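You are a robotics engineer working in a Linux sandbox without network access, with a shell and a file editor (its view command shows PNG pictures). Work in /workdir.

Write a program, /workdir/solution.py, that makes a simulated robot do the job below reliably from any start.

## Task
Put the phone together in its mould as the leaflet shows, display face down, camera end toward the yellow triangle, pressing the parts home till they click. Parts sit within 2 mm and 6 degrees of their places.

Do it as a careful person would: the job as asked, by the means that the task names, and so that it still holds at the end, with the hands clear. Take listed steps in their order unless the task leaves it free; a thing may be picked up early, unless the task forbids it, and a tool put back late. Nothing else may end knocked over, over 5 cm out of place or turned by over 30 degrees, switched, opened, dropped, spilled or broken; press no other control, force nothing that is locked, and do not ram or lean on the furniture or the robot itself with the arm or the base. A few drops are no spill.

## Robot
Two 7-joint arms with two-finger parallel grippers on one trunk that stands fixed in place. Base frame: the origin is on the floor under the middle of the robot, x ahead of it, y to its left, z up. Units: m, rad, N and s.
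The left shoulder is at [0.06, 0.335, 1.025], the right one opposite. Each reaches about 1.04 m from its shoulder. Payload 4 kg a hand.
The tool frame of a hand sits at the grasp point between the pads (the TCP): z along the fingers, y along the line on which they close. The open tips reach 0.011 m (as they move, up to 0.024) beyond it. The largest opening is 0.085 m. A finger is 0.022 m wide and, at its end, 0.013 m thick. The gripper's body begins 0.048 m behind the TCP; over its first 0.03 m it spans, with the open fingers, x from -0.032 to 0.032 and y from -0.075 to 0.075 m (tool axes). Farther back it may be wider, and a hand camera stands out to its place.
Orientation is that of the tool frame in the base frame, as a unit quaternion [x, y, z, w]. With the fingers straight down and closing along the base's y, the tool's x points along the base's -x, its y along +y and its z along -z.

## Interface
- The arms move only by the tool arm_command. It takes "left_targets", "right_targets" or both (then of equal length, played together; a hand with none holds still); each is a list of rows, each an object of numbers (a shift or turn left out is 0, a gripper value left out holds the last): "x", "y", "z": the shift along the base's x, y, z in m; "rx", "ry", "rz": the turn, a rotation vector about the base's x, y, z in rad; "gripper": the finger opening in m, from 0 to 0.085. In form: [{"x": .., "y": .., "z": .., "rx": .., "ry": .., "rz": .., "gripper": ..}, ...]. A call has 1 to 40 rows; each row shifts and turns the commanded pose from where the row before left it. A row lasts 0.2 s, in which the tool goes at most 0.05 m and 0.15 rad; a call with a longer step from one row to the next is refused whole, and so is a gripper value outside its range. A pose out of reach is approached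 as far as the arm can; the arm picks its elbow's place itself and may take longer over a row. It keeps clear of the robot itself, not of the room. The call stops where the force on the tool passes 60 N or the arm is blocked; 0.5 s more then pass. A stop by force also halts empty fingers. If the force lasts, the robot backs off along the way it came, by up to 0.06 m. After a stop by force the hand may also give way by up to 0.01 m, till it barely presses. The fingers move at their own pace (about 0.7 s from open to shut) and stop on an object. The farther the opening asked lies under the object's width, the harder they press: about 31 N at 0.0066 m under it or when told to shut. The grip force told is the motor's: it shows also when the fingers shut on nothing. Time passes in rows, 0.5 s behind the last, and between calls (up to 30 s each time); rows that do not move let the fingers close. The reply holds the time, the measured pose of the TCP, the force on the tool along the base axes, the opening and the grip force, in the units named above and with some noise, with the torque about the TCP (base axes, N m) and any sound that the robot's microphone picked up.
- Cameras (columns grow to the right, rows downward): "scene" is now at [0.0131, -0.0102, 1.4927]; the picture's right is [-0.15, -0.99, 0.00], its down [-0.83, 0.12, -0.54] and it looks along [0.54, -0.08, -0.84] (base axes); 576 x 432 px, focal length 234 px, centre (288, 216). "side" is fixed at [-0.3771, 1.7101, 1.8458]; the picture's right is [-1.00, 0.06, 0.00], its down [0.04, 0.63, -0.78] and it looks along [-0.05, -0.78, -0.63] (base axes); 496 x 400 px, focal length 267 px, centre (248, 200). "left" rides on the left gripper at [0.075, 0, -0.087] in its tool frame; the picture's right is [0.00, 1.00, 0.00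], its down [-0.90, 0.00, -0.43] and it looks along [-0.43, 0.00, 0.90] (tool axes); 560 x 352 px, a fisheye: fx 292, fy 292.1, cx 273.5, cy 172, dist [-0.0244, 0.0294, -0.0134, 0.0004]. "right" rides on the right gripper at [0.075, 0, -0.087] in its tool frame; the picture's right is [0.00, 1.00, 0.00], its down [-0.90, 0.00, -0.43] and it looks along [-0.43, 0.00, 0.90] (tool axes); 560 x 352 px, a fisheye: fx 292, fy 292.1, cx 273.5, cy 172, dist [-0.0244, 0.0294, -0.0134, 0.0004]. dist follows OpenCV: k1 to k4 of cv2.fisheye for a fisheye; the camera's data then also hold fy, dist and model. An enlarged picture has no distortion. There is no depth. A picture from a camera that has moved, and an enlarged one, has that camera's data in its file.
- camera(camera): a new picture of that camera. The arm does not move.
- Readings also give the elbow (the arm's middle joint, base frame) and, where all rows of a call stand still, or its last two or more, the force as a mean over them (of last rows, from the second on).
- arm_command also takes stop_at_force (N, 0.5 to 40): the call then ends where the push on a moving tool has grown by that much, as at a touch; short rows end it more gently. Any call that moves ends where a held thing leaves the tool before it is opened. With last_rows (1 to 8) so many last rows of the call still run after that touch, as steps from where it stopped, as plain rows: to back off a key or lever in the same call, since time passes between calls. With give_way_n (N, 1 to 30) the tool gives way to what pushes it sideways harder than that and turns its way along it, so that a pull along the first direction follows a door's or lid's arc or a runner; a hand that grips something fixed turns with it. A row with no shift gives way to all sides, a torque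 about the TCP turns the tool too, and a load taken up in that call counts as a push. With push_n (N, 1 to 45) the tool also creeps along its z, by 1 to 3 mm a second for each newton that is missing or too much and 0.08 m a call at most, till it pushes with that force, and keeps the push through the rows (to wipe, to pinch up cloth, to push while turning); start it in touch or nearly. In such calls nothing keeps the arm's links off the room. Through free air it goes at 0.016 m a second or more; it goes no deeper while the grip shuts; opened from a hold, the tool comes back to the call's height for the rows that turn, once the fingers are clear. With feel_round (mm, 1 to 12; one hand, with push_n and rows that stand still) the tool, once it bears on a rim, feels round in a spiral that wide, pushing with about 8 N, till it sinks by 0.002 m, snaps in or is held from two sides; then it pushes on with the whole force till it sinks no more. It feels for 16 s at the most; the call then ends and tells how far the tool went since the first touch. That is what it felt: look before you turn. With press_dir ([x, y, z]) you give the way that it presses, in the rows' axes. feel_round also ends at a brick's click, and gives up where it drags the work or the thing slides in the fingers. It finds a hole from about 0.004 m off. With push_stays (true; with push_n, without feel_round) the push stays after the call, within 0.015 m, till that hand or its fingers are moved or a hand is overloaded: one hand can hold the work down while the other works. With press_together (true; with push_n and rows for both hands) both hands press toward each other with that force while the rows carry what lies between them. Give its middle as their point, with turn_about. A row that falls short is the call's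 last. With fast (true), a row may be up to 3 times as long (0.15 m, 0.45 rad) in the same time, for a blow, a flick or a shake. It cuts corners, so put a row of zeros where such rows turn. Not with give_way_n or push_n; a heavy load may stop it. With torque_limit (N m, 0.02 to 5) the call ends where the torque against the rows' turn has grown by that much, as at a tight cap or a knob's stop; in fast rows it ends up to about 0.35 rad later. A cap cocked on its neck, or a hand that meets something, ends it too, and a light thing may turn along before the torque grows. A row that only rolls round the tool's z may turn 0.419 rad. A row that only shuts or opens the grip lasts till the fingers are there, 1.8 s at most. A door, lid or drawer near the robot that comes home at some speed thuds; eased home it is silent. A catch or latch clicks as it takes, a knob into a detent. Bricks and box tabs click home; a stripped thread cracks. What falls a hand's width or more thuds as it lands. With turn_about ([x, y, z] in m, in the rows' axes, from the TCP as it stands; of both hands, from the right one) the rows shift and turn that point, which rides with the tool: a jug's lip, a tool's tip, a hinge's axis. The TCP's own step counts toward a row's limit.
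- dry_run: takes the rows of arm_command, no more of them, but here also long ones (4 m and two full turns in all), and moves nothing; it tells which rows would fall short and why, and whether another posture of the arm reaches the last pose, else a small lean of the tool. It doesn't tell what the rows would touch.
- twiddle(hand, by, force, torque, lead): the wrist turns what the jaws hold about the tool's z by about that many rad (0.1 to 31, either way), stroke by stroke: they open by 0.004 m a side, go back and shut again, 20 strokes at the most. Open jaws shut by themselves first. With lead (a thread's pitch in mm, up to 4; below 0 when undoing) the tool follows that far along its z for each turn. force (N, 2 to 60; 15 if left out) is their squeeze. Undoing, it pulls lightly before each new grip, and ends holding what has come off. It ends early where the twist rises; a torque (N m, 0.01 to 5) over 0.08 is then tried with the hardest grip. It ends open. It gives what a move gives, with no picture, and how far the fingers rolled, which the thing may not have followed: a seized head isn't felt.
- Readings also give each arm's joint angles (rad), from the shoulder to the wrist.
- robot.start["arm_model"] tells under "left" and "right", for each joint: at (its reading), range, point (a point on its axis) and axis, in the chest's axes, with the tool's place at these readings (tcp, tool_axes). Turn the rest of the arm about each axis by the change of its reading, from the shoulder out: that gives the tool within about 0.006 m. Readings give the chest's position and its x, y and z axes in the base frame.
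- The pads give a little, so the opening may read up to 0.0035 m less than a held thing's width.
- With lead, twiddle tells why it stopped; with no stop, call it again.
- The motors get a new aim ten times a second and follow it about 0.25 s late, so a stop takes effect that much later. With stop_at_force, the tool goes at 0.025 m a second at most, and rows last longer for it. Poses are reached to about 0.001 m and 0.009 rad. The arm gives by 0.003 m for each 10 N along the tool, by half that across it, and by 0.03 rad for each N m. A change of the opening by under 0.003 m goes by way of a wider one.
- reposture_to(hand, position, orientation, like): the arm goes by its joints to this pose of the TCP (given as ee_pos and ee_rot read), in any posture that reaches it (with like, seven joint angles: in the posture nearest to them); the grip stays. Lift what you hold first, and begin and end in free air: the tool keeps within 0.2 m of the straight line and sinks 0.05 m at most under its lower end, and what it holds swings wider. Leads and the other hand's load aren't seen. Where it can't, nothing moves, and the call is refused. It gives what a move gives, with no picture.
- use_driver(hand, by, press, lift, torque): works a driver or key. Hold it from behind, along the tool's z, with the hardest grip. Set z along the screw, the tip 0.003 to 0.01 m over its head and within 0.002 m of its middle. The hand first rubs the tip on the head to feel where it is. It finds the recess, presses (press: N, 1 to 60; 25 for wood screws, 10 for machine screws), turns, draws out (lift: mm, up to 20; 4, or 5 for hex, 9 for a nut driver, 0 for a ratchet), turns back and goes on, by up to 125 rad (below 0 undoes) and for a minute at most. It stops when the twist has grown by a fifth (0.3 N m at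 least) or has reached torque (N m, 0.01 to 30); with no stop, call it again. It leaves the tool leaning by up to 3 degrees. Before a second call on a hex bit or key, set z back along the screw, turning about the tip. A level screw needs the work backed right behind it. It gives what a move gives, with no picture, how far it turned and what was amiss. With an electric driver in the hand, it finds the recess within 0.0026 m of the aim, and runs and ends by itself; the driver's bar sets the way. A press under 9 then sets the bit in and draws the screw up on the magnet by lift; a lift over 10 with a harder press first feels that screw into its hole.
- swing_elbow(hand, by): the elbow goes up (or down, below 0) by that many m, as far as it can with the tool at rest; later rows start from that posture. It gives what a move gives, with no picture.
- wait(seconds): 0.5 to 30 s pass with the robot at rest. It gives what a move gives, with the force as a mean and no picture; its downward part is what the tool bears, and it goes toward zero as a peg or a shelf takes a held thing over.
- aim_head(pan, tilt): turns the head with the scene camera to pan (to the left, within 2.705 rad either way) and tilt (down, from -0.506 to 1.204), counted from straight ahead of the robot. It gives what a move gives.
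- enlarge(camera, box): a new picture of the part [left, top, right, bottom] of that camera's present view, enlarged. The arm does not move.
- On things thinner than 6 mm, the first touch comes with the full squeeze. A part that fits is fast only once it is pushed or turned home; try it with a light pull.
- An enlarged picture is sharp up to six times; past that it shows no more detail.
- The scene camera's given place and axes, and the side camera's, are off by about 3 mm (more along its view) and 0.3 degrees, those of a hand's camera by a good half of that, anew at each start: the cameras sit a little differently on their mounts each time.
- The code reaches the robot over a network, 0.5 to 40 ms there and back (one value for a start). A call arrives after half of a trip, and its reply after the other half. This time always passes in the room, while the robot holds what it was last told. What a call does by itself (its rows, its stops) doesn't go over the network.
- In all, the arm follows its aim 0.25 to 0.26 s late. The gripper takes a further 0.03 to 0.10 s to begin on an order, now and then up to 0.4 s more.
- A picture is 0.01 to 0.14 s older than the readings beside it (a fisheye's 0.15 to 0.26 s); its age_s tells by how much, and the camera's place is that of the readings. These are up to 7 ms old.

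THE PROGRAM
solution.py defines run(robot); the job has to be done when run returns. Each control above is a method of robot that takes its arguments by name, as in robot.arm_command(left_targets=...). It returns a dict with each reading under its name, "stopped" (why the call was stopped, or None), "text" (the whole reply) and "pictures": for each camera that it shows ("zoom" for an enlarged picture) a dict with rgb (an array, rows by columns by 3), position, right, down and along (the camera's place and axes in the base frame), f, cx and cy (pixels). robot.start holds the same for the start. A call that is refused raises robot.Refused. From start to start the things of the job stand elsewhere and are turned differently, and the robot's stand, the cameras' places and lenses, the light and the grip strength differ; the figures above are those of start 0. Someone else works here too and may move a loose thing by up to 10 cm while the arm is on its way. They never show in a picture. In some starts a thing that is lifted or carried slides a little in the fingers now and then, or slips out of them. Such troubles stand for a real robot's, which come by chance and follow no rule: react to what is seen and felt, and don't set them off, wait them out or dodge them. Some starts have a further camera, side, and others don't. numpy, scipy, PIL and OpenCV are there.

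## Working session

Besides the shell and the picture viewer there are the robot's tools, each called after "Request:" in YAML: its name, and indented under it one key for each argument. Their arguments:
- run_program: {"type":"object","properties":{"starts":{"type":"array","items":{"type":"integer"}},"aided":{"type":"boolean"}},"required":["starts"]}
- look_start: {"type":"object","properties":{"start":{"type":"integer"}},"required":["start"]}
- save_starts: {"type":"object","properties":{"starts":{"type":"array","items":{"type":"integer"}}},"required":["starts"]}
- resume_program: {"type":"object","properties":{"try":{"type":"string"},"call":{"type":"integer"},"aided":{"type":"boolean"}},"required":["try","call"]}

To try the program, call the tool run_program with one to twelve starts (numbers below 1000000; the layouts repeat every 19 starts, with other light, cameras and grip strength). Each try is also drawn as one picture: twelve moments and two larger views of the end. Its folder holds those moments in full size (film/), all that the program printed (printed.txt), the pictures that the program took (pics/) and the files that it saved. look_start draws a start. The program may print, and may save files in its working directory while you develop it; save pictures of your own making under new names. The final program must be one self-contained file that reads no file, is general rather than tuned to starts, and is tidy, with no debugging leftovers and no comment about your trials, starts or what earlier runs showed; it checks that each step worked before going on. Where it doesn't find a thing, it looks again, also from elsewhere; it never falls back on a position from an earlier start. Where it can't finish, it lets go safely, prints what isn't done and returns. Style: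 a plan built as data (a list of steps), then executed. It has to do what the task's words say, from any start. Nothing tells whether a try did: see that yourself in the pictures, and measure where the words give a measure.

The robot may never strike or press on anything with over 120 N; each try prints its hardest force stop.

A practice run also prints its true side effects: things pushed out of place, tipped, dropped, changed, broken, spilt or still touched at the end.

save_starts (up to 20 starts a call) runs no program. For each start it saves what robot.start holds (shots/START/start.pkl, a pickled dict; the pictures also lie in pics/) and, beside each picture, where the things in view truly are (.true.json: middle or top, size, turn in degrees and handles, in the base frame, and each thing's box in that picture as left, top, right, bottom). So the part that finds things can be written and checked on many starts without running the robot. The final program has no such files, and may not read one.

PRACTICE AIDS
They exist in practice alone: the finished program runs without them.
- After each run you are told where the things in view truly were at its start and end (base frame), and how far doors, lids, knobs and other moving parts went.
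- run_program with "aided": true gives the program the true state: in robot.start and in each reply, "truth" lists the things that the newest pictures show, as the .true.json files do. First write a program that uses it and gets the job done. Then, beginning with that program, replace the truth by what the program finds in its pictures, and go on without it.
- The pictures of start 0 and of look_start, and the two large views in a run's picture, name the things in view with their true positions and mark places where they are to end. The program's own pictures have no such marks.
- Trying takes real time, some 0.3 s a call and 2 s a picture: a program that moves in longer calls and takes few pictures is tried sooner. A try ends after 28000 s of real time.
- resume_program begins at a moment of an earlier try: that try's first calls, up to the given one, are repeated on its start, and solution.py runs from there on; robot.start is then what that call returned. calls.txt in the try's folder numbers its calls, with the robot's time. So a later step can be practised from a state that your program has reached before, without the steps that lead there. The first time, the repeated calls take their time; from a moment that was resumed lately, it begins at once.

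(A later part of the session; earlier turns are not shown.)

```bash
cd /workdir && ls && cat build.sh && wc -l src/*
```

```text
body.py
build.sh
exp1.py
lib0.py
pics
runs
shots
solution.py
src
start0
tmp
#!/bin/bash
# build.sh final | build.sh dev [first last resume_dir]
cd /workdir
cat src/a_models.py src/b_vision.py src/c_arm.py src/d_job.py > solution.py
if [ "$1" = dev ]; then
  printf '\nFIRST, LAST, RESUME = %s, %s, "%s"\n' "${2:-0}" "${3:-99}" "${4:+/workdir/runs/$4}" >> solution.py
  cat src/dev.py >> solution.py
fi
python3 -c "import ast;ast.parse(open('solution.py').read())" && wc -l solution.py
  176 src/a_models.py
  250 src/b_vision.py
  169 src/c_arm.py
  346 src/d_job.py
  109 src/dev.py
 1050 total
```

```bash
cd /workdir && cat src/a_models.py src/b_vision.py
```

```text
"""Assemble the phone in its mould, following the leaflet.

Lengths are millimetres and poses are 4 x 4 matrices; metres appear only in the calls to the robot.
A part's own frame has its origin in the middle of its underside and y toward the phone's camera end.
The mould's frame has its origin on the middle of the red bed and y toward the yellow triangle.
"""
import itertools
from collections import namedtuple

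import cv2
import numpy as np
from scipy.optimize import least_squares
from scipy.spatial.transform import Rotation

# ------------------------------------------------------------------ poses


def pose(x=0.0, y=0.0, z=0.0, yaw=0.0):
    c, s = np.cos(yaw), np.sin(yaw)
    return np.array([[c, -s, 0, x], [s, c, 0, y], [0, 0, 1, z], [0, 0, 0, 1.0]])


def rigid(shift=(0, 0, 0), turn=(0, 0, 0)):
    result = pose(*shift)
    result[:3, :3] = cv2.Rodrigues(np.array(turn, float))[0]
    return result


def inverse(frame):
    return np.linalg.inv(frame)


def carry(frame, points):
    return np.asarray(points, float) @ frame[:3, :3].T + frame[:3, 3]


def yaw_of(frame):
    return np.arctan2(frame[1, 0], frame[0, 0])


def turn_of(frame):
    return Rotation.from_matrix(frame[:3, :3]).as_rotvec()


def tilt_of(frame):
    return np.arccos(np.clip(frame[2, 2], -1, 1))


def wrap(angle, period=2 * np.pi):
    return (angle + period / 2) % period - period / 2


def levelled(frame):
    return pose(*frame[:3, 3], yaw_of(frame))


# ------------------------------------------------------------------ what the things look like

METAL, STEEL, FLOOR, RIM = (170, 170, 165), (140, 142, 142), (98, 100, 104), (70, 72, 76)
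BLACK, CHARCOAL, GLASS, WHITE = (36, 36, 37), (78, 82, 88), (34, 38, 62), (205, 210, 215)
ORANGE, COPPER, GOLD, YELLOW = (205, 132, 38), (175, 112, 58), (170, 138, 52), (225, 190, 38)
RED, BED, BLUE, NAVY = (170, 52, 48), (165, 62, 58), (40, 78, 150), (36, 72, 125)
GREEN, TEAL, SHADE, PRINT = (42, 102, 70), (48, 106, 106), (16, 32, 40), (140, 145, 165)
MAT, WOOD = (92, 132, 162), (185, 146, 100)

Prism = namedtuple("Prism", "outline low high colour sharp")


def outline(x0, x1, y0, y1, radius=0.0):
    corners = [(x1 - radius, y1 - radius), (x0 + radius, y1 - radius),
               (x0 + radius, y0 + radius), (x1 - radius, y0 + radius)]
    arc = np.linspace(0, np.pi / 2, 7 if radius else 1)
    return np.array([(x + radius * np.cos(a + k * np.pi / 2), y + radius * np.sin(a + k * np.pi / 2))
                     for k, (x, y) in enumerate(corners) for a in arc])


def box(x0, x1, y0, y1, low, high, colour, radius=0.0, sharp=True):
    """A block with rounded corners; sharp is false for a blur of print that has no edge to measure."""
    return [Prism(outline(x0, x1, y0, y1, radius), low, high, colour, sharp)]


def slab(width, length, high, colour, radius=0.0):
    return box(-width / 2, width / 2, -length / 2, length / 2, 0, high, colour, radius)


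def disc(x, y, radius, low, high, colour):
    arc = np.linspace(0, 2 * np.pi, 24, endpoint=False)
    return [Prism(np.column_stack([x + radius * np.cos(arc), y + radius * np.sin(arc)]), low, high, colour, True)]


def fence(x, y, width, length, wall, low, high, colour, radius):
    outer, inner = (outline(x - width / 2 + d, x + width / 2 - d, y - length / 2 + d, y + length / 2 - d, radius - d)
                    for d in (0, wall))
    return [Prism(np.array([outer[k - 1], outer[k], inner[k], inner[k - 1]]), low, high, colour, True)
            for k in range(len(outer))]


def camera_module(side, high, colour, barrel, lens):
    return (slab(side, side, high, colour) + disc(0, 0, barrel, high, high + 0.9, BLACK)
            + disc(0, 0, lens, high + 0.9, high + 1, GLASS))


def moved(shape, x, y, z):
    return [p._replace(outline=p.outline + (x, y), low=p.low + z, high=p.high + z) for p in shape]


def ribs(*lines):
    return [p for line in lines for p in box(*line, 1, 2.4, BLACK)]


def screws(radius, low, high, *places):
    return [p for x, y in places for p in disc(x, y, radius, low, high, METAL)]


def guides():
    return [p for sx, sy in itertools.product((-1, 1), repeat=2) for x, y in (((31, 37.5), (48.5, 64.5)),
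                                                                             ((14.5, 37.5), (65, 71.5)))
            for p in box(*sorted(np.multiply(x, sx)), *sorted(np.multiply(y, sy)), -10, 5, STEEL, sharp=False)]


SHAPES = {
    "mould": box(-49.5, 49.5, -85, 93, -18, -10, METAL, sharp=False) + guides()
    + box(-20, 20, -62, 62, -10, -0.9, STEEL, sharp=False) + box(-19.9, 19.9, -62, 62, -0.9, 0, BED)
    + [Prism(np.array([(-12, 74.1), (12, 74.1), (0, 91.1)]), -10, 5, YELLOW, True)],
    "display": slab(60, 128, 1.8, BLACK, 8) + box(-29.5, 29.5, -63.5, 63.5, 1.8, 2, METAL, 7.5)
    + box(-19, -9, -14, 48.3, 2, 2.05, BLACK) + box(-18, -10, 16, 28.5, 2.05, 2.1, WHITE)
    + box(-19, -9, -22, -14, 2, 2.1, ORANGE) + box(-22, 12.4, 48.3, 61.3, 2, 2.1, ORANGE)
    + box(-5.7, 10.3, 50, 55.5, 2.1, 2.15, TEAL),
    "middle frame": slab(60, 128, 0.99, RIM, 8) + box(-27.5, 27.5, -61.5, 61.5, 0.99, 1, FLOOR, 5.5)
    + box(-17, 17, -30, 15, 1, 1.05, COPPER) + fence(0, 0, 57.4, 125.4, 1.2, 1, 3, BLACK, 6.7)
    + ribs((-27.5, 27.5, 49.5, 50.5), (-27.5, 27.5, 23, 24), (-27.5, 27.5, -38.8, -37.8),
           (-9, -8, 50.5, 61.5), (8, 9, 50.5, 61.5), (20, 21, 50.5, 61.5),
           (-23.5, -22.5, -37.8, 23), (22.5, 23.5, -37.8, 23), (17.1, 27.5, -50.2, -49.2),
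           (-22.7, -21.7, -61.5, -38.8), (-2.7, -1.7, -61.5, -38.8), (16.1, 17.1, -61.5, -38.8))
    + screws(1.1, 1, 1.3, (-24, 54), (-18, 56), (-25, -46), (21.5, -55)),
    "earpiece": slab(15, 10, 4, METAL) + box(-5.5, 5.5, -2.5, 2.5, 4, 4.15, RED, 2),
    "selfie camera": camera_module(10, 3.5, ORANGE, 3.8, 2),
    "main board": slab(54, 24.6, 0.8, GREEN) + box(4.1, 26.1, -4.4, 11.3, 0.8, 2.3, METAL)
    + fence(-18.8, 2.2, 15.2, 15.2, 0.7, 0.8, 1.9, METAL, 1) + fence(-4.9, 2.2, 12.2, 12.2, 0.7, 0.8, 1.9, METAL, 1)
    + box(4.4, 15.4, -10.9, -6.9, 0.8, 1.7, BLACK),
    "board cover": slab(23, 16.4, 2.4, BLACK, 1.3) + box(-10.6, 0, -7.3, 7.3, 2.4, 2.6, METAL)
    + screws(1.1, 2.4, 2.8, (8.5, -5.2), (8.5, 5.2)),
    "wide camera": camera_module(9.8, 3, BLUE, 3.75, 1.9),
    "main camera": camera_module(12.8, 3.5, METAL, 4.9, 2.6),
    "vibration motor": disc(0, 0, 4.6, 0, 3.9, GOLD) + disc(0, 0, 3, 3.9, 4.2, BLACK),
    "charging board": slab(16.8, 21.5, 0.8, NAVY) + box(-2.9, 8.1, 5.3, 9.3, 0.8, 1.8, BLACK)
    + box(-4.4, 4.4, -10.9, -3.8, 0.8, 3.6, METAL, 0.8),
    "loudspeaker": slab(18, 21.4, 4.5, BLACK) + box(-7, 7, -0.9, 9, 4.5, 4.7, METAL)
    + box(-6, 6, -10.75, -7.5, 4.5, 4.6, CHARCOAL),
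    "port cover": box(-8.2, -5.2, -6.5, 6.5, 0, 3.2, METAL) + box(5.2, 8.2, -6.5, 6.5, 0, 3.2, METAL)
    + box(-8.2, 8.2, -6.5, 6.5, 3.2, 4.1, METAL, 1),
    "battery": box(-22, 22, -30, 24.5, 0, 4.4, WHITE) + box(-22, 22, 24.5, 30, 0, 4.5, ORANGE)
    + box(-16, 16, 13, 18, 4.4, 4.45, PRINT, sharp=False) + box(-10.5, 10.5, -24, -15.5, 4.4, 4.45, STEEL, sharp=False),
    "link cable": box(-5.2, 5.2, -37.4, -33.4, 0, 2.9, METAL) + box(-5.2, 5.2, 33.4, 37.4, 0, 2.9, METAL)
    + box(-5.5, 5.5, -37.5, 22.3, 2.9, 3.4, BLACK) + box(-5.5, 5.5, 22.3, 37.6, 2.9, 3.4, ORANGE),
    "back": slab(60, 128, 6.9, TEAL, 8) + box(-25.6, 1.3, 32, 45.8, 6.9, 6.95, SHADE),
    "lens cover": slab(31, 18, 2.4, BLACK, 4.5) + disc(-6.4, 0, 6, 2.4, 2.7, METAL) + disc(-6.4, 0, 5, 2.7, 2.8, GLASS)
    + disc(7.4, 0, 4, 2.4, 2.7, METAL) + disc(7.4, 0, 3, 2.7, 2.8, GLASS),
}


def bounds(shape):
    """The eight corners of the box round a shape."""
    points = np.vstack([p.outline for p in shape])
    (x0, y0), (x1, y1) = points.min(0), points.max(0)
    return np.array(list(itertools.product((x0, x1), (y0, y1), (min(p.low for p in shape), max(p.high for p in shape)))))


def radius_of(shape):
    return np.hypot(*bounds(shape)[:, :2].T).max()


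def height_of(shape):
    return max(p.high for p in shape)


# ------------------------------------------------------------------ seeing

Fit = namedtuple("Fit", "pose support")
Edges = namedtuple("Edges", "points tangents contrast")
TONES = np.array([[1 / 3, 1 / 3, 1 / 3], [0.9, 0, -0.9], [-0.6, 1.2, -0.6]], np.float32)


def tones(rgb):
    """Brightness and two hues on a log scale, where a change of light only adds a constant."""
    return np.log(np.asarray(rgb, np.float32) + 25) @ TONES.T


def fill(canvas, pixels, value):
    corners = np.round(np.clip(pixels, -1e5, 1e5) * 16).astype(np.int32)
    cv2.fillConvexPoly(canvas, cv2.convexHull(corners), value, cv2.LINE_8, 4)


def at_height(points, z):
    return np.column_stack([points, np.full(len(points), z)])


def paint(shape, project, size):
    """Draw a shape seen from above, layer by layer. Gives a picture of face numbers and the faces' tones."""
    faces = np.zeros(size, np.int32)
    levels = sorted({z for p in shape for z in (p.low, p.high)})
    for low, high in zip(levels, levels[1:]):
        layer = [(k, p, project(at_height(p.outline, high))) for k, p in enumerate(shape) if p.low <= low < p.high]
        for k, p, top in layer:
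            fill(faces, np.vstack([project(at_height(p.outline, low)), top]), 2 * k + 1)
        for k, p, top in layer:
            if p.high == high:
                fill(faces, top, 2 * k + 2)
    colours = [(0, 0, 0)] + [np.multiply(p.colour, shading) for p in shape for shading in (0.6, 1)]
    return faces, tones(colours)


class View:
    """An enlarged picture with the pose of its camera, and the pixels that the fingers hide."""

    def __init__(self, picture, camera, tool=None):
        self.image = tones(picture["rgb"])
        self.f, self.centre = picture["f"], np.array([picture["cx"], picture["cy"]])
        self.camera, self.tool = camera, tool
        self.hidden = np.zeros(self.image.shape[:2], np.uint8)
        self.cache = {}

    def pixels(self, seen):
        return self.f * seen[..., :2] / np.maximum(seen[..., 2:], 1) + self.centre

    def project(self, points, frame=np.eye(4)):
        return self.pixels(carry(inverse(self.camera) @ frame, points))

    def scale(self, frame):
        """Pixels to the millimetre at a frame's origin."""
        return self.f / max(carry(inverse(self.camera), frame[:3, 3])[2], 1)

    def hide(self, points, frame):
        fill(self.hidden, self.project(points, frame), 1)

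    def read(self, layer, pixels, blend=cv2.INTER_LINEAR, outside=0):
        grid = pixels.reshape(len(pixels), -1, 2).astype(np.float32)
        values = cv2.remap(layer, grid, None, blend, borderMode=cv2.BORDER_CONSTANT, borderValue=(outside,) * 4)
        return values.reshape(pixels.shape[:-1] + layer.shape[2:])

    def shows(self, pixels):
        return self.read(self.hidden, pixels, cv2.INTER_NEAREST, outside=1) == 0

    def steps(self, pixels, normals, contrast, blur):
        """How strong an edge of the expected direction and contrast is at these pixels (last axis: edge)."""
        blur = round(max(float(blur), 1.0), 1)
        if blur not in self.cache:
            soft = cv2.GaussianBlur(self.image, (0, 0), blur) * (blur * 2.5 / 8)
            self.cache[blur] = [cv2.Sobel(soft, cv2.CV_32F, *order) for order in ((1, 0), (0, 1))]
        du, dv = (self.read(layer, pixels) for layer in self.cache[blur])
        nu, nv = normals[:, :1].astype(np.float32), normals[:, 1:].astype(np.float32)
        across, along = du * nu + dv * nv, dv * nu - du * nv
        signed = np.einsum("...k,...k->...", across, contrast.astype(np.float32))
        strength = np.where(contrast.any(1), signed, 0.6 * np.linalg.norm(across, axis=-1))
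        return strength - 0.4 * np.linalg.norm(along, axis=-1)


def edge_pixels(view, edges, seen):
    """Where edges fall in a picture when their shape stands at `seen` in the camera's frame, and their normals."""
    pixels = view.pixels(carry(seen, edges.points))
    run = view.pixels(carry(seen, edges.points + 0.1 * edges.tangents)) - pixels
    run /= np.maximum(np.linalg.norm(run, axis=1, keepdims=True), 1e-9)
    return pixels, run[:, ::-1] * (-1, 1)


def visible_edges(view, shape, frame, around=()):
    """Sample the edges of a shape that the view should show. `around` hides some and backs others."""
    spacing = np.clip(radius_of(shape) / 30, 0.45, 1.6)
    scene = list(shape) + list(around)
    faces, colours = paint(scene, lambda points: view.project(points, frame), view.hidden.shape)
    samples = []
    for k, prism in enumerate(shape):
        for a, b in zip(prism.outline, np.roll(prism.outline, -1, 0)):
            length = np.hypot(*(b - a))
            if prism.sharp and length > spacing / 3:
                count = max(1, int(length / spacing))
                samples += [(*(a + (b - a) * (n + 0.5) / count), z, *((b - a) / length), 0, k, z == prism.high)
                            for n in range(count) for z in (prism.low, prism.high)]
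    samples = np.array(samples)
    edges, owner, top = Edges(samples[:, :3], samples[:, 3:6], None), samples[:, 6], samples[:, 7] > 0
    pixels, normals = edge_pixels(view, edges, inverse(view.camera) @ frame)
    inner, outer = (view.read(faces.astype(np.float32), pixels + side * normals, cv2.INTER_NEAREST).astype(int)
                    for side in (-2, 2))
    owned = np.where(top, inner == 2 * owner + 2, (inner == 2 * owner + 1) | (inner == 2 * owner + 2))
    eye = carry(inverse(frame), view.camera[:3, 3]) - edges.points
    facing = np.cross(eye, edges.tangents)[:, 2] > 0
    step = colours[outer] - colours[inner]
    size = np.linalg.norm(step, axis=1)
    keep = (owned & (top | facing) & ((outer == 0) | (size > 0.25)) & (top | (outer != inner))
            & view.shows(pixels - 4 * normals) & view.shows(pixels + 4 * normals))
    contrast = step / np.maximum(size, 1e-6)[:, None] * (outer > 0)[:, None]
    return Edges(edges.points[keep], edges.tangents[keep], contrast[keep])


def shaken(frame, vector, radius):
    """Move a frame in its own axes; turns are given as the travel at that radius."""
    return frame @ rigid(vector[:3], np.divide(vector[3:], radius))


def sweep(view, shape, frame, spans, around=()):
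    """Try all poses within `spans` (three shifts, three turns) of a frame for the one whose edges show best."""
    edges = visible_edges(view, shape, frame, around)
    if len(edges.points) < 12:
        return frame
    edges = Edges(*(column[::1 + len(column) // 220] for column in edges))
    grids = [np.linspace(-span, span, 1 + 2 * int(np.ceil(span / step))) for span, step in zip(spans, [0.4] * 3 + [0.7] * 3)]
    shifts = np.array(list(itertools.product(*grids[:3])))
    radius, blur, to_camera = radius_of(shape), 0.3 * view.scale(frame), inverse(view.camera)
    offsets = shifts @ (to_camera @ frame)[:3, :3].T
    best = (-np.inf, frame)
    for turn in itertools.product(*grids[3:]):
        seen = to_camera @ shaken(frame, (0, 0, 0, *turn), radius)
        pixels = view.pixels(carry(seen, edges.points) + offsets[:, None])
        steps = view.steps(pixels, edge_pixels(view, edges, seen)[1], edges.contrast, blur)
        scores = np.tanh(steps / 0.3).clip(-0.3).mean(1) - 0.004 * (np.linalg.norm(shifts, axis=1) + np.linalg.norm(turn))
        if scores.max() > best[0]:
            best = (scores.max(), shaken(frame, (*shifts[scores.argmax()], *turn), radius))
    return best[1]


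def match_edges(view, edges, seen, reach):
    """For each edge sample, the pixel of the best edge within reach, its normal and how far to trust it."""
    scale = view.f / seen[2, 3]
    pixels, normals = edge_pixels(view, edges, seen)
    span = max(reach * scale, 2.0)
    ladder = np.linspace(-span, span, 21)
    steps = view.steps(pixels + ladder[:, None, None] * normals, normals, edges.contrast, 0.12 * scale)
    middle = steps[1:-1]
    peaks = np.where((middle >= steps[:-2]) & (middle > steps[2:]), middle, 0)
    rung = (np.tanh(peaks / 0.6) * (1 - 0.5 * (ladder[1:-1, None] / span) ** 2)).argmax(0)
    column = np.arange(len(pixels))
    before, peak, after = (steps[rung + k, column] for k in range(3))
    fraction = np.clip(0.5 * (before - after) / np.minimum(before - 2 * peak + after, -1e-6), -0.5, 0.5)
    offset = ladder[rung + 1] + fraction * (ladder[1] - ladder[0])
    trust = np.clip((peaks[rung, column] - 0.04) / 0.2, 0, 1) * np.where(edges.contrast.any(1), 1, 0.6)
    return pixels + offset[:, None] * normals, normals / scale, trust


def align(views, edges, seen_at, slack, reaches=(1.0, 0.7, 0.5, 0.4)):
    """Find the numbers for which seen_at(numbers), a shape's pose in each camera, lays its edges on the pictures'.

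    `slack` is how far each number is expected to lie from zero. Gives them and the share of edges that agree.
    """
    numbers, slack = np.zeros(len(slack)), np.maximum(slack, 1e-4)
    if sum(len(e.points) for e in edges) < 12:
        return numbers, 0.0
    pairs = [k for k, e in enumerate(edges) if len(e.points)]
    for reach in reaches:
        seen = seen_at(numbers)
        matches = [match_edges(views[k], edges[k], seen[k], reach) for k in pairs]
        trust = np.concatenate([match[2] for match in matches])

        def misses(values):
            frames = seen_at(values)
            return np.concatenate([((views[k].pixels(carry(frames[k], edges[k].points)) - found) * normals).sum(1)
                                   for k, (found, normals, _) in zip(pairs, matches)])

        now = misses(numbers)
        slopes = np.column_stack([(misses(numbers + nudge) - now) / 1e-3 for nudge in 1e-3 * np.eye(len(numbers))])
        change = np.zeros(len(numbers))
        for _ in range(5):
            weights = trust / (1 + ((now + slopes @ change) / (0.35 * reach)) ** 2) / 0.35 ** 2
            change = np.linalg.solve(slopes.T * weights @ slopes + np.diag(slack ** -2.0),
                                     -slopes.T @ (weights * now) - numbers / slack ** 2)
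        numbers = numbers + change
    agree = (np.abs(misses(numbers)) < 0.3) & (trust > 0.15)
    return numbers, agree.mean()


def refine(views, shape, frame, slack, around=()):
    """Fit a shape's pose to one view or more, starting within a millimetre of it."""
    radius = radius_of(shape)
    edges = [visible_edges(view, shape, frame, around) for view in views]
    to_cameras = [inverse(view.camera) for view in views]
    numbers, support = align(views, edges, lambda v: [c @ shaken(frame, v, radius) for c in to_cameras], slack)
    return Fit(shaken(frame, numbers, radius), support)


def candidates(view, shape, centre, span, yaws, ground=MAT, count=1):
    """Search a level square round `centre` for a shape on a plain ground. Gives (score, pose), best first."""
    radius, top = radius_of(shape), height_of(shape)
    pitch = max(np.sqrt(radius) / 4.5, 1 / view.scale(pose(*centre)))
    rim = int(round(np.clip(radius / 3, 3, 6) / pitch))
    half = int(np.ceil((radius + top) / pitch)) + rim + 1
    ticks = np.arange(-int(span / pitch) - half, int(span / pitch) + half + 1) * pitch
    plane = np.stack(np.broadcast_arrays(ticks[None] + centre[0], ticks[:, None] + centre[1], centre[2] + top), -1)
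    pixels = view.project(plane)
    soft = cv2.GaussianBlur(view.image, (0, 0), 0.5 * pitch * view.scale(pose(*centre)))
    emphasis = np.array([0.7, 1, 1], np.float32)
    shown = view.shows(pixels)
    image = np.where(shown[..., None], view.read(soft, pixels), tones(ground)) * emphasis
    power = (image ** 2).sum(-1)
    sight = np.add(centre, (0, 0, top)) - view.camera[:3, 3]
    best = np.full((len(ticks) - 2 * half,) * 2, -np.inf)
    best_yaw = np.zeros(best.shape)
    for yaw in yaws:
        def project(points):
            turned = carry(pose(yaw=yaw), points)
            return (turned[:, :2] + (top - turned[:, 2:]) * sight[:2] / sight[2]) * (2 / pitch) + 2 * half + 0.5

        faces, colours = paint(shape, project, (4 * half + 2,) * 2)
        colours[0] = tones(ground)
        template = cv2.GaussianBlur(cv2.resize(colours[faces], None, fx=0.5, fy=0.5, interpolation=cv2.INTER_AREA),
                                    (0, 0), 0.6) * emphasis
        mask = cv2.dilate((faces[::2, ::2] > 0).astype(np.float32), cv2.getStructuringElement(cv2.MORPH_ELLIPSE, (2 * rim + 1,) * 2))
        mask /= mask.sum()
        template -= np.tensordot(mask, template, 2)
        variance = (mask * (template ** 2).sum(-1)).sum()
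        means = [cv2.matchTemplate(np.ascontiguousarray(image[..., k]), mask, cv2.TM_CCORR) for k in range(3)]
        spread = cv2.matchTemplate(power, mask, cv2.TM_CCORR) - sum(mean ** 2 for mean in means)
        score = 2 * cv2.matchTemplate(image, template * mask[..., None], cv2.TM_CCORR) / (variance + spread.clip(0))
        best_yaw[score > best] = yaw
        best = np.maximum(best, score)
    found = []
    for _ in range(count):
        row, column = np.unravel_index(best.argmax(), best.shape)
        found.append((float(best[row, column]), pose(*plane[row + half, column + half, :2], centre[2], best_yaw[row, column])))
        cv2.circle(best, (int(column), int(row)), int(radius / pitch), -np.inf, -1)
    return found


def yaw_range(shape, middle, span):
    step = min(2.2 / radius_of(shape), np.radians(12))
    return middle + np.linspace(-span, span, 1 + 2 * int(np.ceil(span / step)))
```

```bash
cd /workdir && cat src/c_arm.py src/dev.py
```

```text
# ------------------------------------------------------------------ the hands

DOWNWARD = np.array([[0, -1, 0, 0], [-1, 0, 0, 0], [0, 0, -1, 0], [0, 0, 0, 1.0]])
MOUNT = pose(75, 0, -87.3) @ rigid(turn=(0, -0.4447, 0)) @ pose(yaw=np.pi / 2)
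POSTURE = np.array([0.3, 0.56, -0.8, 1.48, 0.4, 1.3, 2.5])
PAD_WIDTH, PAD_DEPTH = 22, 8


class Trouble(Exception):
    """A step did not work and may be tried again."""


def tip_reach(opening):
    """How far the fingertips stand beyond the tool's origin."""
    return np.sqrt(56.2 ** 2 - (opening / 2 - 6) ** 2) - 31.8


def upright(frame, opening):
    """The tool's pose for which the fingertips, closing along a frame's x, stand on its origin."""
    return frame @ pose(z=tip_reach(opening)) @ DOWNWARD


def raised(frame, height):
    return pose(z=height) @ frame


def camera_pose(picture):
    frame = pose(*np.multiply(picture["position"], 1000))
    frame[:3, :3] = Rotation.from_matrix(np.column_stack([picture[k] for k in ("right", "down", "along")])).as_matrix()
    return frame


def as_row(shift=(0, 0, 0), turn=(0, 0, 0), opening=None):
    row = dict(zip(("x", "y", "z", "rx", "ry", "rz"), map(float, (*np.divide(shift, 1000), *turn))))
    return row if opening is None else {**row, "gripper": float(np.clip(opening, 0, 85)) / 1000}


class Hand:
    """One arm with its gripper and camera."""

    def __init__(self, robot, name):
        self.robot, self.name, self.side = robot, name, 1 if name == "left" else -1
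        self.readings, self.lens = robot.start, robot.start["pictures"][name]
        self.mount, self.snaps = MOUNT, 0

    def reading(self, key):
        return np.array(self.readings[f"{self.name}_{key}"], float)

    @property
    def tool(self):
        frame = pose(*self.reading("ee_pos") * 1000)
        frame[:3, :3] = Rotation.from_quat(self.reading("ee_rot")).as_matrix()
        return frame

    @property
    def opening(self):
        return float(self.reading("grip_width")) * 1000

    @property
    def tips(self):
        return carry(self.tool, (0, 0, tip_reach(self.opening)))

    def heading(self, tool):
        """A tool's turn about the vertical, counted within the range of this wrist."""
        middle = self.side * np.radians(95)
        return middle + wrap(np.arctan2(-tool[0, 1], tool[1, 1]) - middle)

    def send(self, rows, **options):
        """Play rows. Gives whether they ran to their end."""
        self.readings = self.robot.arm_command(**{self.name + "_targets": rows}, **options)
        heard = [line for line in self.readings["text"].splitlines() if line.startswith("heard")]
        self.snaps += any(sound in line for line in heard for sound in ("snap", "click"))
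        stopped = self.readings["stopped"]
        if stopped and "left the tool" in stopped:
            raise Trouble("it slipped out of the fingers")
        return not stopped

    def grip(self, opening):
        self.send([as_row(opening=opening)])

    def rows_to(self, target, stride, opening=None):
        tool = self.tool
        shift, swing = target[:3, 3] - tool[:3, 3], self.heading(target) - self.heading(tool)
        lean = turn_of(target @ inverse(pose(yaw=swing) @ tool))
        count = int(min(40, np.ceil(max(np.linalg.norm(shift) / stride, (abs(swing) + np.linalg.norm(lean)) / 0.14, 1))))
        return [as_row(shift / count, carry(pose(yaw=swing * (k + 0.5) / count - swing), lean / count) + (0, 0, swing / count),
                       opening) for k in range(count)]

    def move(self, target, opening=None, stride=45):
        if abs(self.heading(target) - self.heading(self.tool)) > 4:
            self.move(self.tool @ pose(yaw=np.sign(self.heading(self.tool) - self.heading(target)) * 2))
        if not self.send(self.rows_to(target, stride, opening)):
            raise Trouble("the arm was stopped on its way")

    def feel(self, target, stride, force=4):
        """Move slowly till the target or a touch. Gives whether it got there."""
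        return self.send(self.rows_to(target, stride), stop_at_force=force)

    def travel(self, target, level, opening=None, stride=45):
        """Rise till the tips are at `level`, cross over and come down on the target."""
        if self.tips[2] < level - 3:
            self.move(raised(self.tool, level - self.tips[2]), stride=10)
        short = max(level - carry(target, (0, 0, tip_reach(0)))[2], 0)
        self.move(raised(target, short), opening, stride)
        if np.linalg.norm(self.tool[:3, 3] - raised(target, short)[:3, 3]) > 12:
            raise Trouble("the arm does not reach there")
        if short > 3:
            self.feel(target, 4)

    def load(self, shift=(0, 0, 0), turn=(0, 0, 0)):
        """Take one small step and give the upward force on the tool after it."""
        self.send([as_row(shift, turn)] + [as_row()] * 3)
        return self.reading("ft_force")[2]

    def miss(self, target):
        point = (0, 0, tip_reach(self.opening))
        return carry(target, point) - carry(self.tool, point), turn_of(target @ inverse(self.tool))

    def settle(self, target, within=0.2, twist=0.006, force=np.inf):
        """Creep onto a pose in small corrections, sideways before down. Gives whether it did so without that push."""
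        rest = self.load() if force < np.inf else 0
        for attempt in range(45):
            shift, turn = self.miss(target)
            ease = 1 + attempt / 20
            lined_up = np.abs(shift[:2]).max() < within * ease and abs(turn[2]) < twist * ease
            if lined_up and abs(shift[2]) < max(within, 0.2) * ease:
                return True
            sink = np.clip(0.7 * shift[2], -0.8 if lined_up else -0.2, 2)
            if self.load((*0.6 * shift[:2], sink), 0.5 * turn) - rest > force:
                return False
        return False

    def bear(self, force, depth, step=1.2):
        """Push straight down, holding the line, till that force, a snap or that depth. Gives the force."""
        line, snaps, rest, push = self.tool, self.snaps, self.load(), 0
        while push < force and self.snaps == snaps and self.miss(line)[0][2] < depth:
            shift, turn = self.miss(line)
            push = self.load((*0.7 * shift[:2], -step), 0.4 * turn) - rest
        return push

    def look(self, points):
        """An enlarged picture that takes in these points."""
        self.send([as_row()])
        tool = self.tool
        seen = carry(inverse(tool @ self.mount), points)
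        off = np.hypot(seen[:, 0], seen[:, 1])[:, None] + 1e-9
        pixels = self.lens["f"] * np.arctan2(off, seen[:, 2:]) * seen[:, :2] / off + (self.lens["cx"], self.lens["cy"])
        size = np.array(self.lens["rgb"].shape[1::-1])
        half = int(np.clip(np.ptp(pixels, axis=0).max() / 2 + 4, 47, size.min() / 2 - 1))
        middle = np.clip((pixels.min(0) + pixels.max(0)) / 2, half, size - half).astype(int)
        reply = self.robot.enlarge(camera=self.name, box=[int(v) for v in (*(middle - half), *(middle + half))])
        view = View(reply["pictures"]["zoom"], tool @ self.mount, tool)
        for sign, (half_width, near, far, back) in itertools.product((-1, 1), ((11, 0, 8, 0), (12, 0, 18, 8), (20, 14, 60, 16))):
            view.hide(list(itertools.product((-half_width, half_width), sign * (self.opening / 2 + np.array([near, far])),
                                             tip_reach(self.opening) - np.array([back, back + 42]))), tool)
        return view

    def park(self):
        self.travel(upright(pose(410, 410 * self.side, 980, -np.pi / 2), 0), min(self.tips[2] + 80, 980))

    def unwind(self):
        """Take the posture from which the wrist can turn toward the middle."""
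        if self.reading("joint angles")[6] < 0:
            self.move(raised(self.tool, 80))
            self.readings = self.robot.reposture_to(
                hand=self.name, position=(self.tool[:3, 3] / 1000).tolist(), orientation=[0, 1, 0, 0],
                like=(POSTURE * (self.side, 1, 1, 1, 1, 1, 1)).tolist())




# ================= development hooks =================
import pickle, time, os, traceback
np.set_printoptions(precision=2, suppress=True, linewidth=200)
TAIL = 14
DEV = dict(n=0, calls=0, step='', views=[], work=None, truth=None)
def _overlay(v, shape, frame, around=(), size=420):
    im = np.ascontiguousarray(v.rgb[:, :, ::-1]).copy(); e = visible_edges(v, shape, frame, around)
    im[v.hidden > 0] = im[v.hidden > 0] * 0.8 + (0, 0, 30)
    k = size / im.shape[0]; im = cv2.resize(im, None, fx=k, fy=k, interpolation=cv2.INTER_AREA)
    if len(e.points):
        seen = inverse(v.camera) @ frame; px, n = edge_pixels(v, e, seen); f, nn, tr = match_edges(v, e, seen, 0.4)
        for p, q, n_, t, cc in zip(px, f, nn, tr, e.contrast):
            ok = abs((p - q) @ n_) < 0.3 and t > 0.15; u = (p + 0.5) * k - 0.5
            cv2.circle(im, (int(u[0] * 16), int(u[1] * 16)), 8, ((0, 255, 0) if cc.any() else (255, 255, 0)) if ok else (0, 0, 255), -1, cv2.LINE_AA, 4)
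    return np.ascontiguousarray(im[::-1, ::-1][:size, :size])
_vinit = View.__init__
def _v(self, picture, camera, tool=None):
    _vinit(self, picture, camera, tool); self.rgb = picture['rgb']; self.call = DEV['calls']
    DEV['views'].append(dict(call=self.call, step=DEV['step'], f=self.f, cx=picture['cx'], cy=picture['cy'], camera=camera, tool=tool,
                             w=DEV['work'].hand.opening, hand=DEV['work'].hand.name, fits=[]))
    self.meta = DEV['views'][-1]; cv2.imwrite(f'v{self.call:04d}.png', self.rgb[:, :, ::-1])
View.__init__ = _v
_refine = refine
def refine(views, shape, frame, slack, around=()):
    fit = _refine(views, shape, frame, slack, around)
    name = next((n for n, s in SHAPES.items() if s is shape), 'phone'); who = traceback.extract_stack()[-2].name
    views[-1].meta['fits'].append((who, name, frame, fit.pose, fit.support))
    im = _overlay(views[-1], shape, fit.pose, around); DEV['n'] += 1
    cv2.putText(im, f"{DEV['n']} c{views[-1].call} {who} {name} {fit.support:.2f}", (3, 14), 0, 0.5, (255, 255, 255), 1, cv2.LINE_AA)
    cv2.imwrite(f"ov{DEV['n']:03d}.jpg", im)
    w = DEV['work']; ref = w.moulds.get(w.hand.name, np.eye(4)); d = inverse(ref) @ fit.pose; m = inverse(frame) @ fit.pose
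    print(f"    ov{DEV['n']} {who} {name} s={fit.support:.2f} at {d[:3,3]} deg {np.degrees(turn_of(d))} moved {m[:3,3]}")
    return fit
_locate = locate
def locate(*a, **k):
    r = _locate(*a, **k); print(f'      score {r[0]:.2f}'); return r
def _where(h):
    w = DEV['work']; ref = w.phone if w.hand.name in w.moulds else np.eye(4)
    return f"tips {carry(inverse(ref), h.tips)} w={h.opening:.1f} gf={h.reading('finger_force')} F={h.reading('ft_force')}"
def _wrap(cls, name, after):
    f = getattr(cls, name)
    def g(self, *a, **k):
        c = DEV['calls']; r = f(self, *a, **k); print(f"  [{DEV['calls']}] {name}({DEV['calls']-c}):", after(self, r, *a, **k)); return r
    setattr(cls, name, g)
Hand._settle = Hand.settle
_wrap(Hand, 'settle', lambda s, r, t, *a, **k: f'{r} miss {s.miss(t)[0]} {s.miss(t)[1]*1000} ' + _where(s))
_wrap(Hand, 'bear', lambda s, r, *a, **k: f'{r:.1f} snaps {s.snaps} ' + _where(s))
_wrap(Hand, 'grip', lambda s, r, *a, **k: _where(s))
_wrap(Work, 'measure_mould', lambda s, r, *a: f'{r[:3,3]} {np.degrees(yaw_of(r)):.2f} mount {(inverse(MOUNT)@s.hand.mount)[:3,3]} {turn_of(inverse(MOUNT)@s.hand.mount)*1000}')
_wrap(Work, 'examine', lambda s, r, *a, **k: f'LIES {r[:3,3]} deg {np.degrees(turn_of(r))}')
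_wrap(Work, 'drop_of', lambda s, r, *a: f'{r:.2f}')
class Spy:
    def __init__(s, r): s._r = r; s.start = r.start; s.Refused = r.Refused
    def __getattr__(s, n):
        f = getattr(s._r, n)
        def g(**k):
            DEV['calls'] += 1; r = f(**k)
            if r.get('truth'): DEV['truth'] = r['truth']
            extra = [t[:110] for t in r['text'].split('\n') if t and not t.startswith(('time_s', 'left', 'right', 'chest', 'head '))]
            if extra and n != 'enlarge': print(f"  [{DEV['calls']}] {n}", extra)
            if n == 'arm_command' and traceback.extract_stack()[-4].name == 'bear':
                h = DEV['work'].hand; h.readings = r; print('        ', _where(h))
            return r
        return g
_init = Work.__init__
def _i(self, robot):
    DEV['work'] = self; _init(self, robot)
Work.__init__ = _i
_install = Work.install
def _dump(w):
    return dict(calls=DEV['calls'], moulds=w.moulds, grains=w.grains, play=w.play, hand=w.hand.name, mounts=[h.mount for h in w.hands],
                overviews=[(h.name, p, v.rgb, v.f, v.centre, v.camera, v.tool, v.hidden) for h, p, v in w.overviews])
def _inst(self, step):
    k = PLAN.index(step)
    if k < FIRST: self.built += moved(SHAPES[step.part], *step.seat); return
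    if k > LAST: return
    DEV['step'] = step.part; t = time.time(); c = DEV['calls']
    print(f"== {k} {step.part} (call {DEV['calls']})"); pickle.dump(_dump(self), open(f'state{k}.pkl', 'wb'))
    try: return _install(self, step)
    finally:
        print(f"== done {step.part} calls {DEV['calls']-c} real {time.time()-t:.0f}s"); pickle.dump(DEV['views'], open('views.pkl', 'wb'))
        pickle.dump(_dump(self), open(f'state{k+1}.pkl', 'wb'))
Work.install = _inst
if RESUME:
    def _prep(self):
        s = pickle.load(open(RESUME + f'/state{FIRST}.pkl', 'rb')); by = {h.name: h for h in self.hands}
        self.moulds, self.grains, self.play, self.hand = s['moulds'], s['grains'], s['play'], by[s['hand']]; DEV['calls'] = s['calls']
        for h, m in zip(self.hands, s['mounts']): h.mount = m
        for n, p, rgb, f, c, cam, tool, hid in s['overviews']:
            v = View(dict(rgb=rgb, f=f, cx=c[0], cy=c[1]), cam, tool); v.hidden = hid; self.overviews.append((by[n], p, v))
    Work.prepare = _prep
    _hinit = Hand.__init__
    def _hi(self, robot, name):
        if 'left' not in robot.start.get('pictures', {}) or 'right' not in robot.start['pictures']:
            robot.start['pictures'] = pickle.load(open('/workdir/shots/0/start.pkl', 'rb'))['pictures']
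        _hinit(self, robot, name)
    Hand.__init__ = _hi
_run = run
def run(robot):
    import sys, io
    out = sys.stdout; sys.stdout = open('log.txt', 'w', buffering=1)
    try: _run(Spy(robot))
    except Exception: traceback.print_exc(file=sys.stdout)
    finally:
        sys.stdout.close(); sys.stdout = out; pickle.dump(DEV['views'], open('views.pkl', 'wb'))
        L = open('log.txt').read().split('\n')
        print('\n'.join([l[:150] for l in L if l and not l.startswith((' ', '=='))][-TAIL:] + [l for l in L if l.startswith('==')][-1:]))
```

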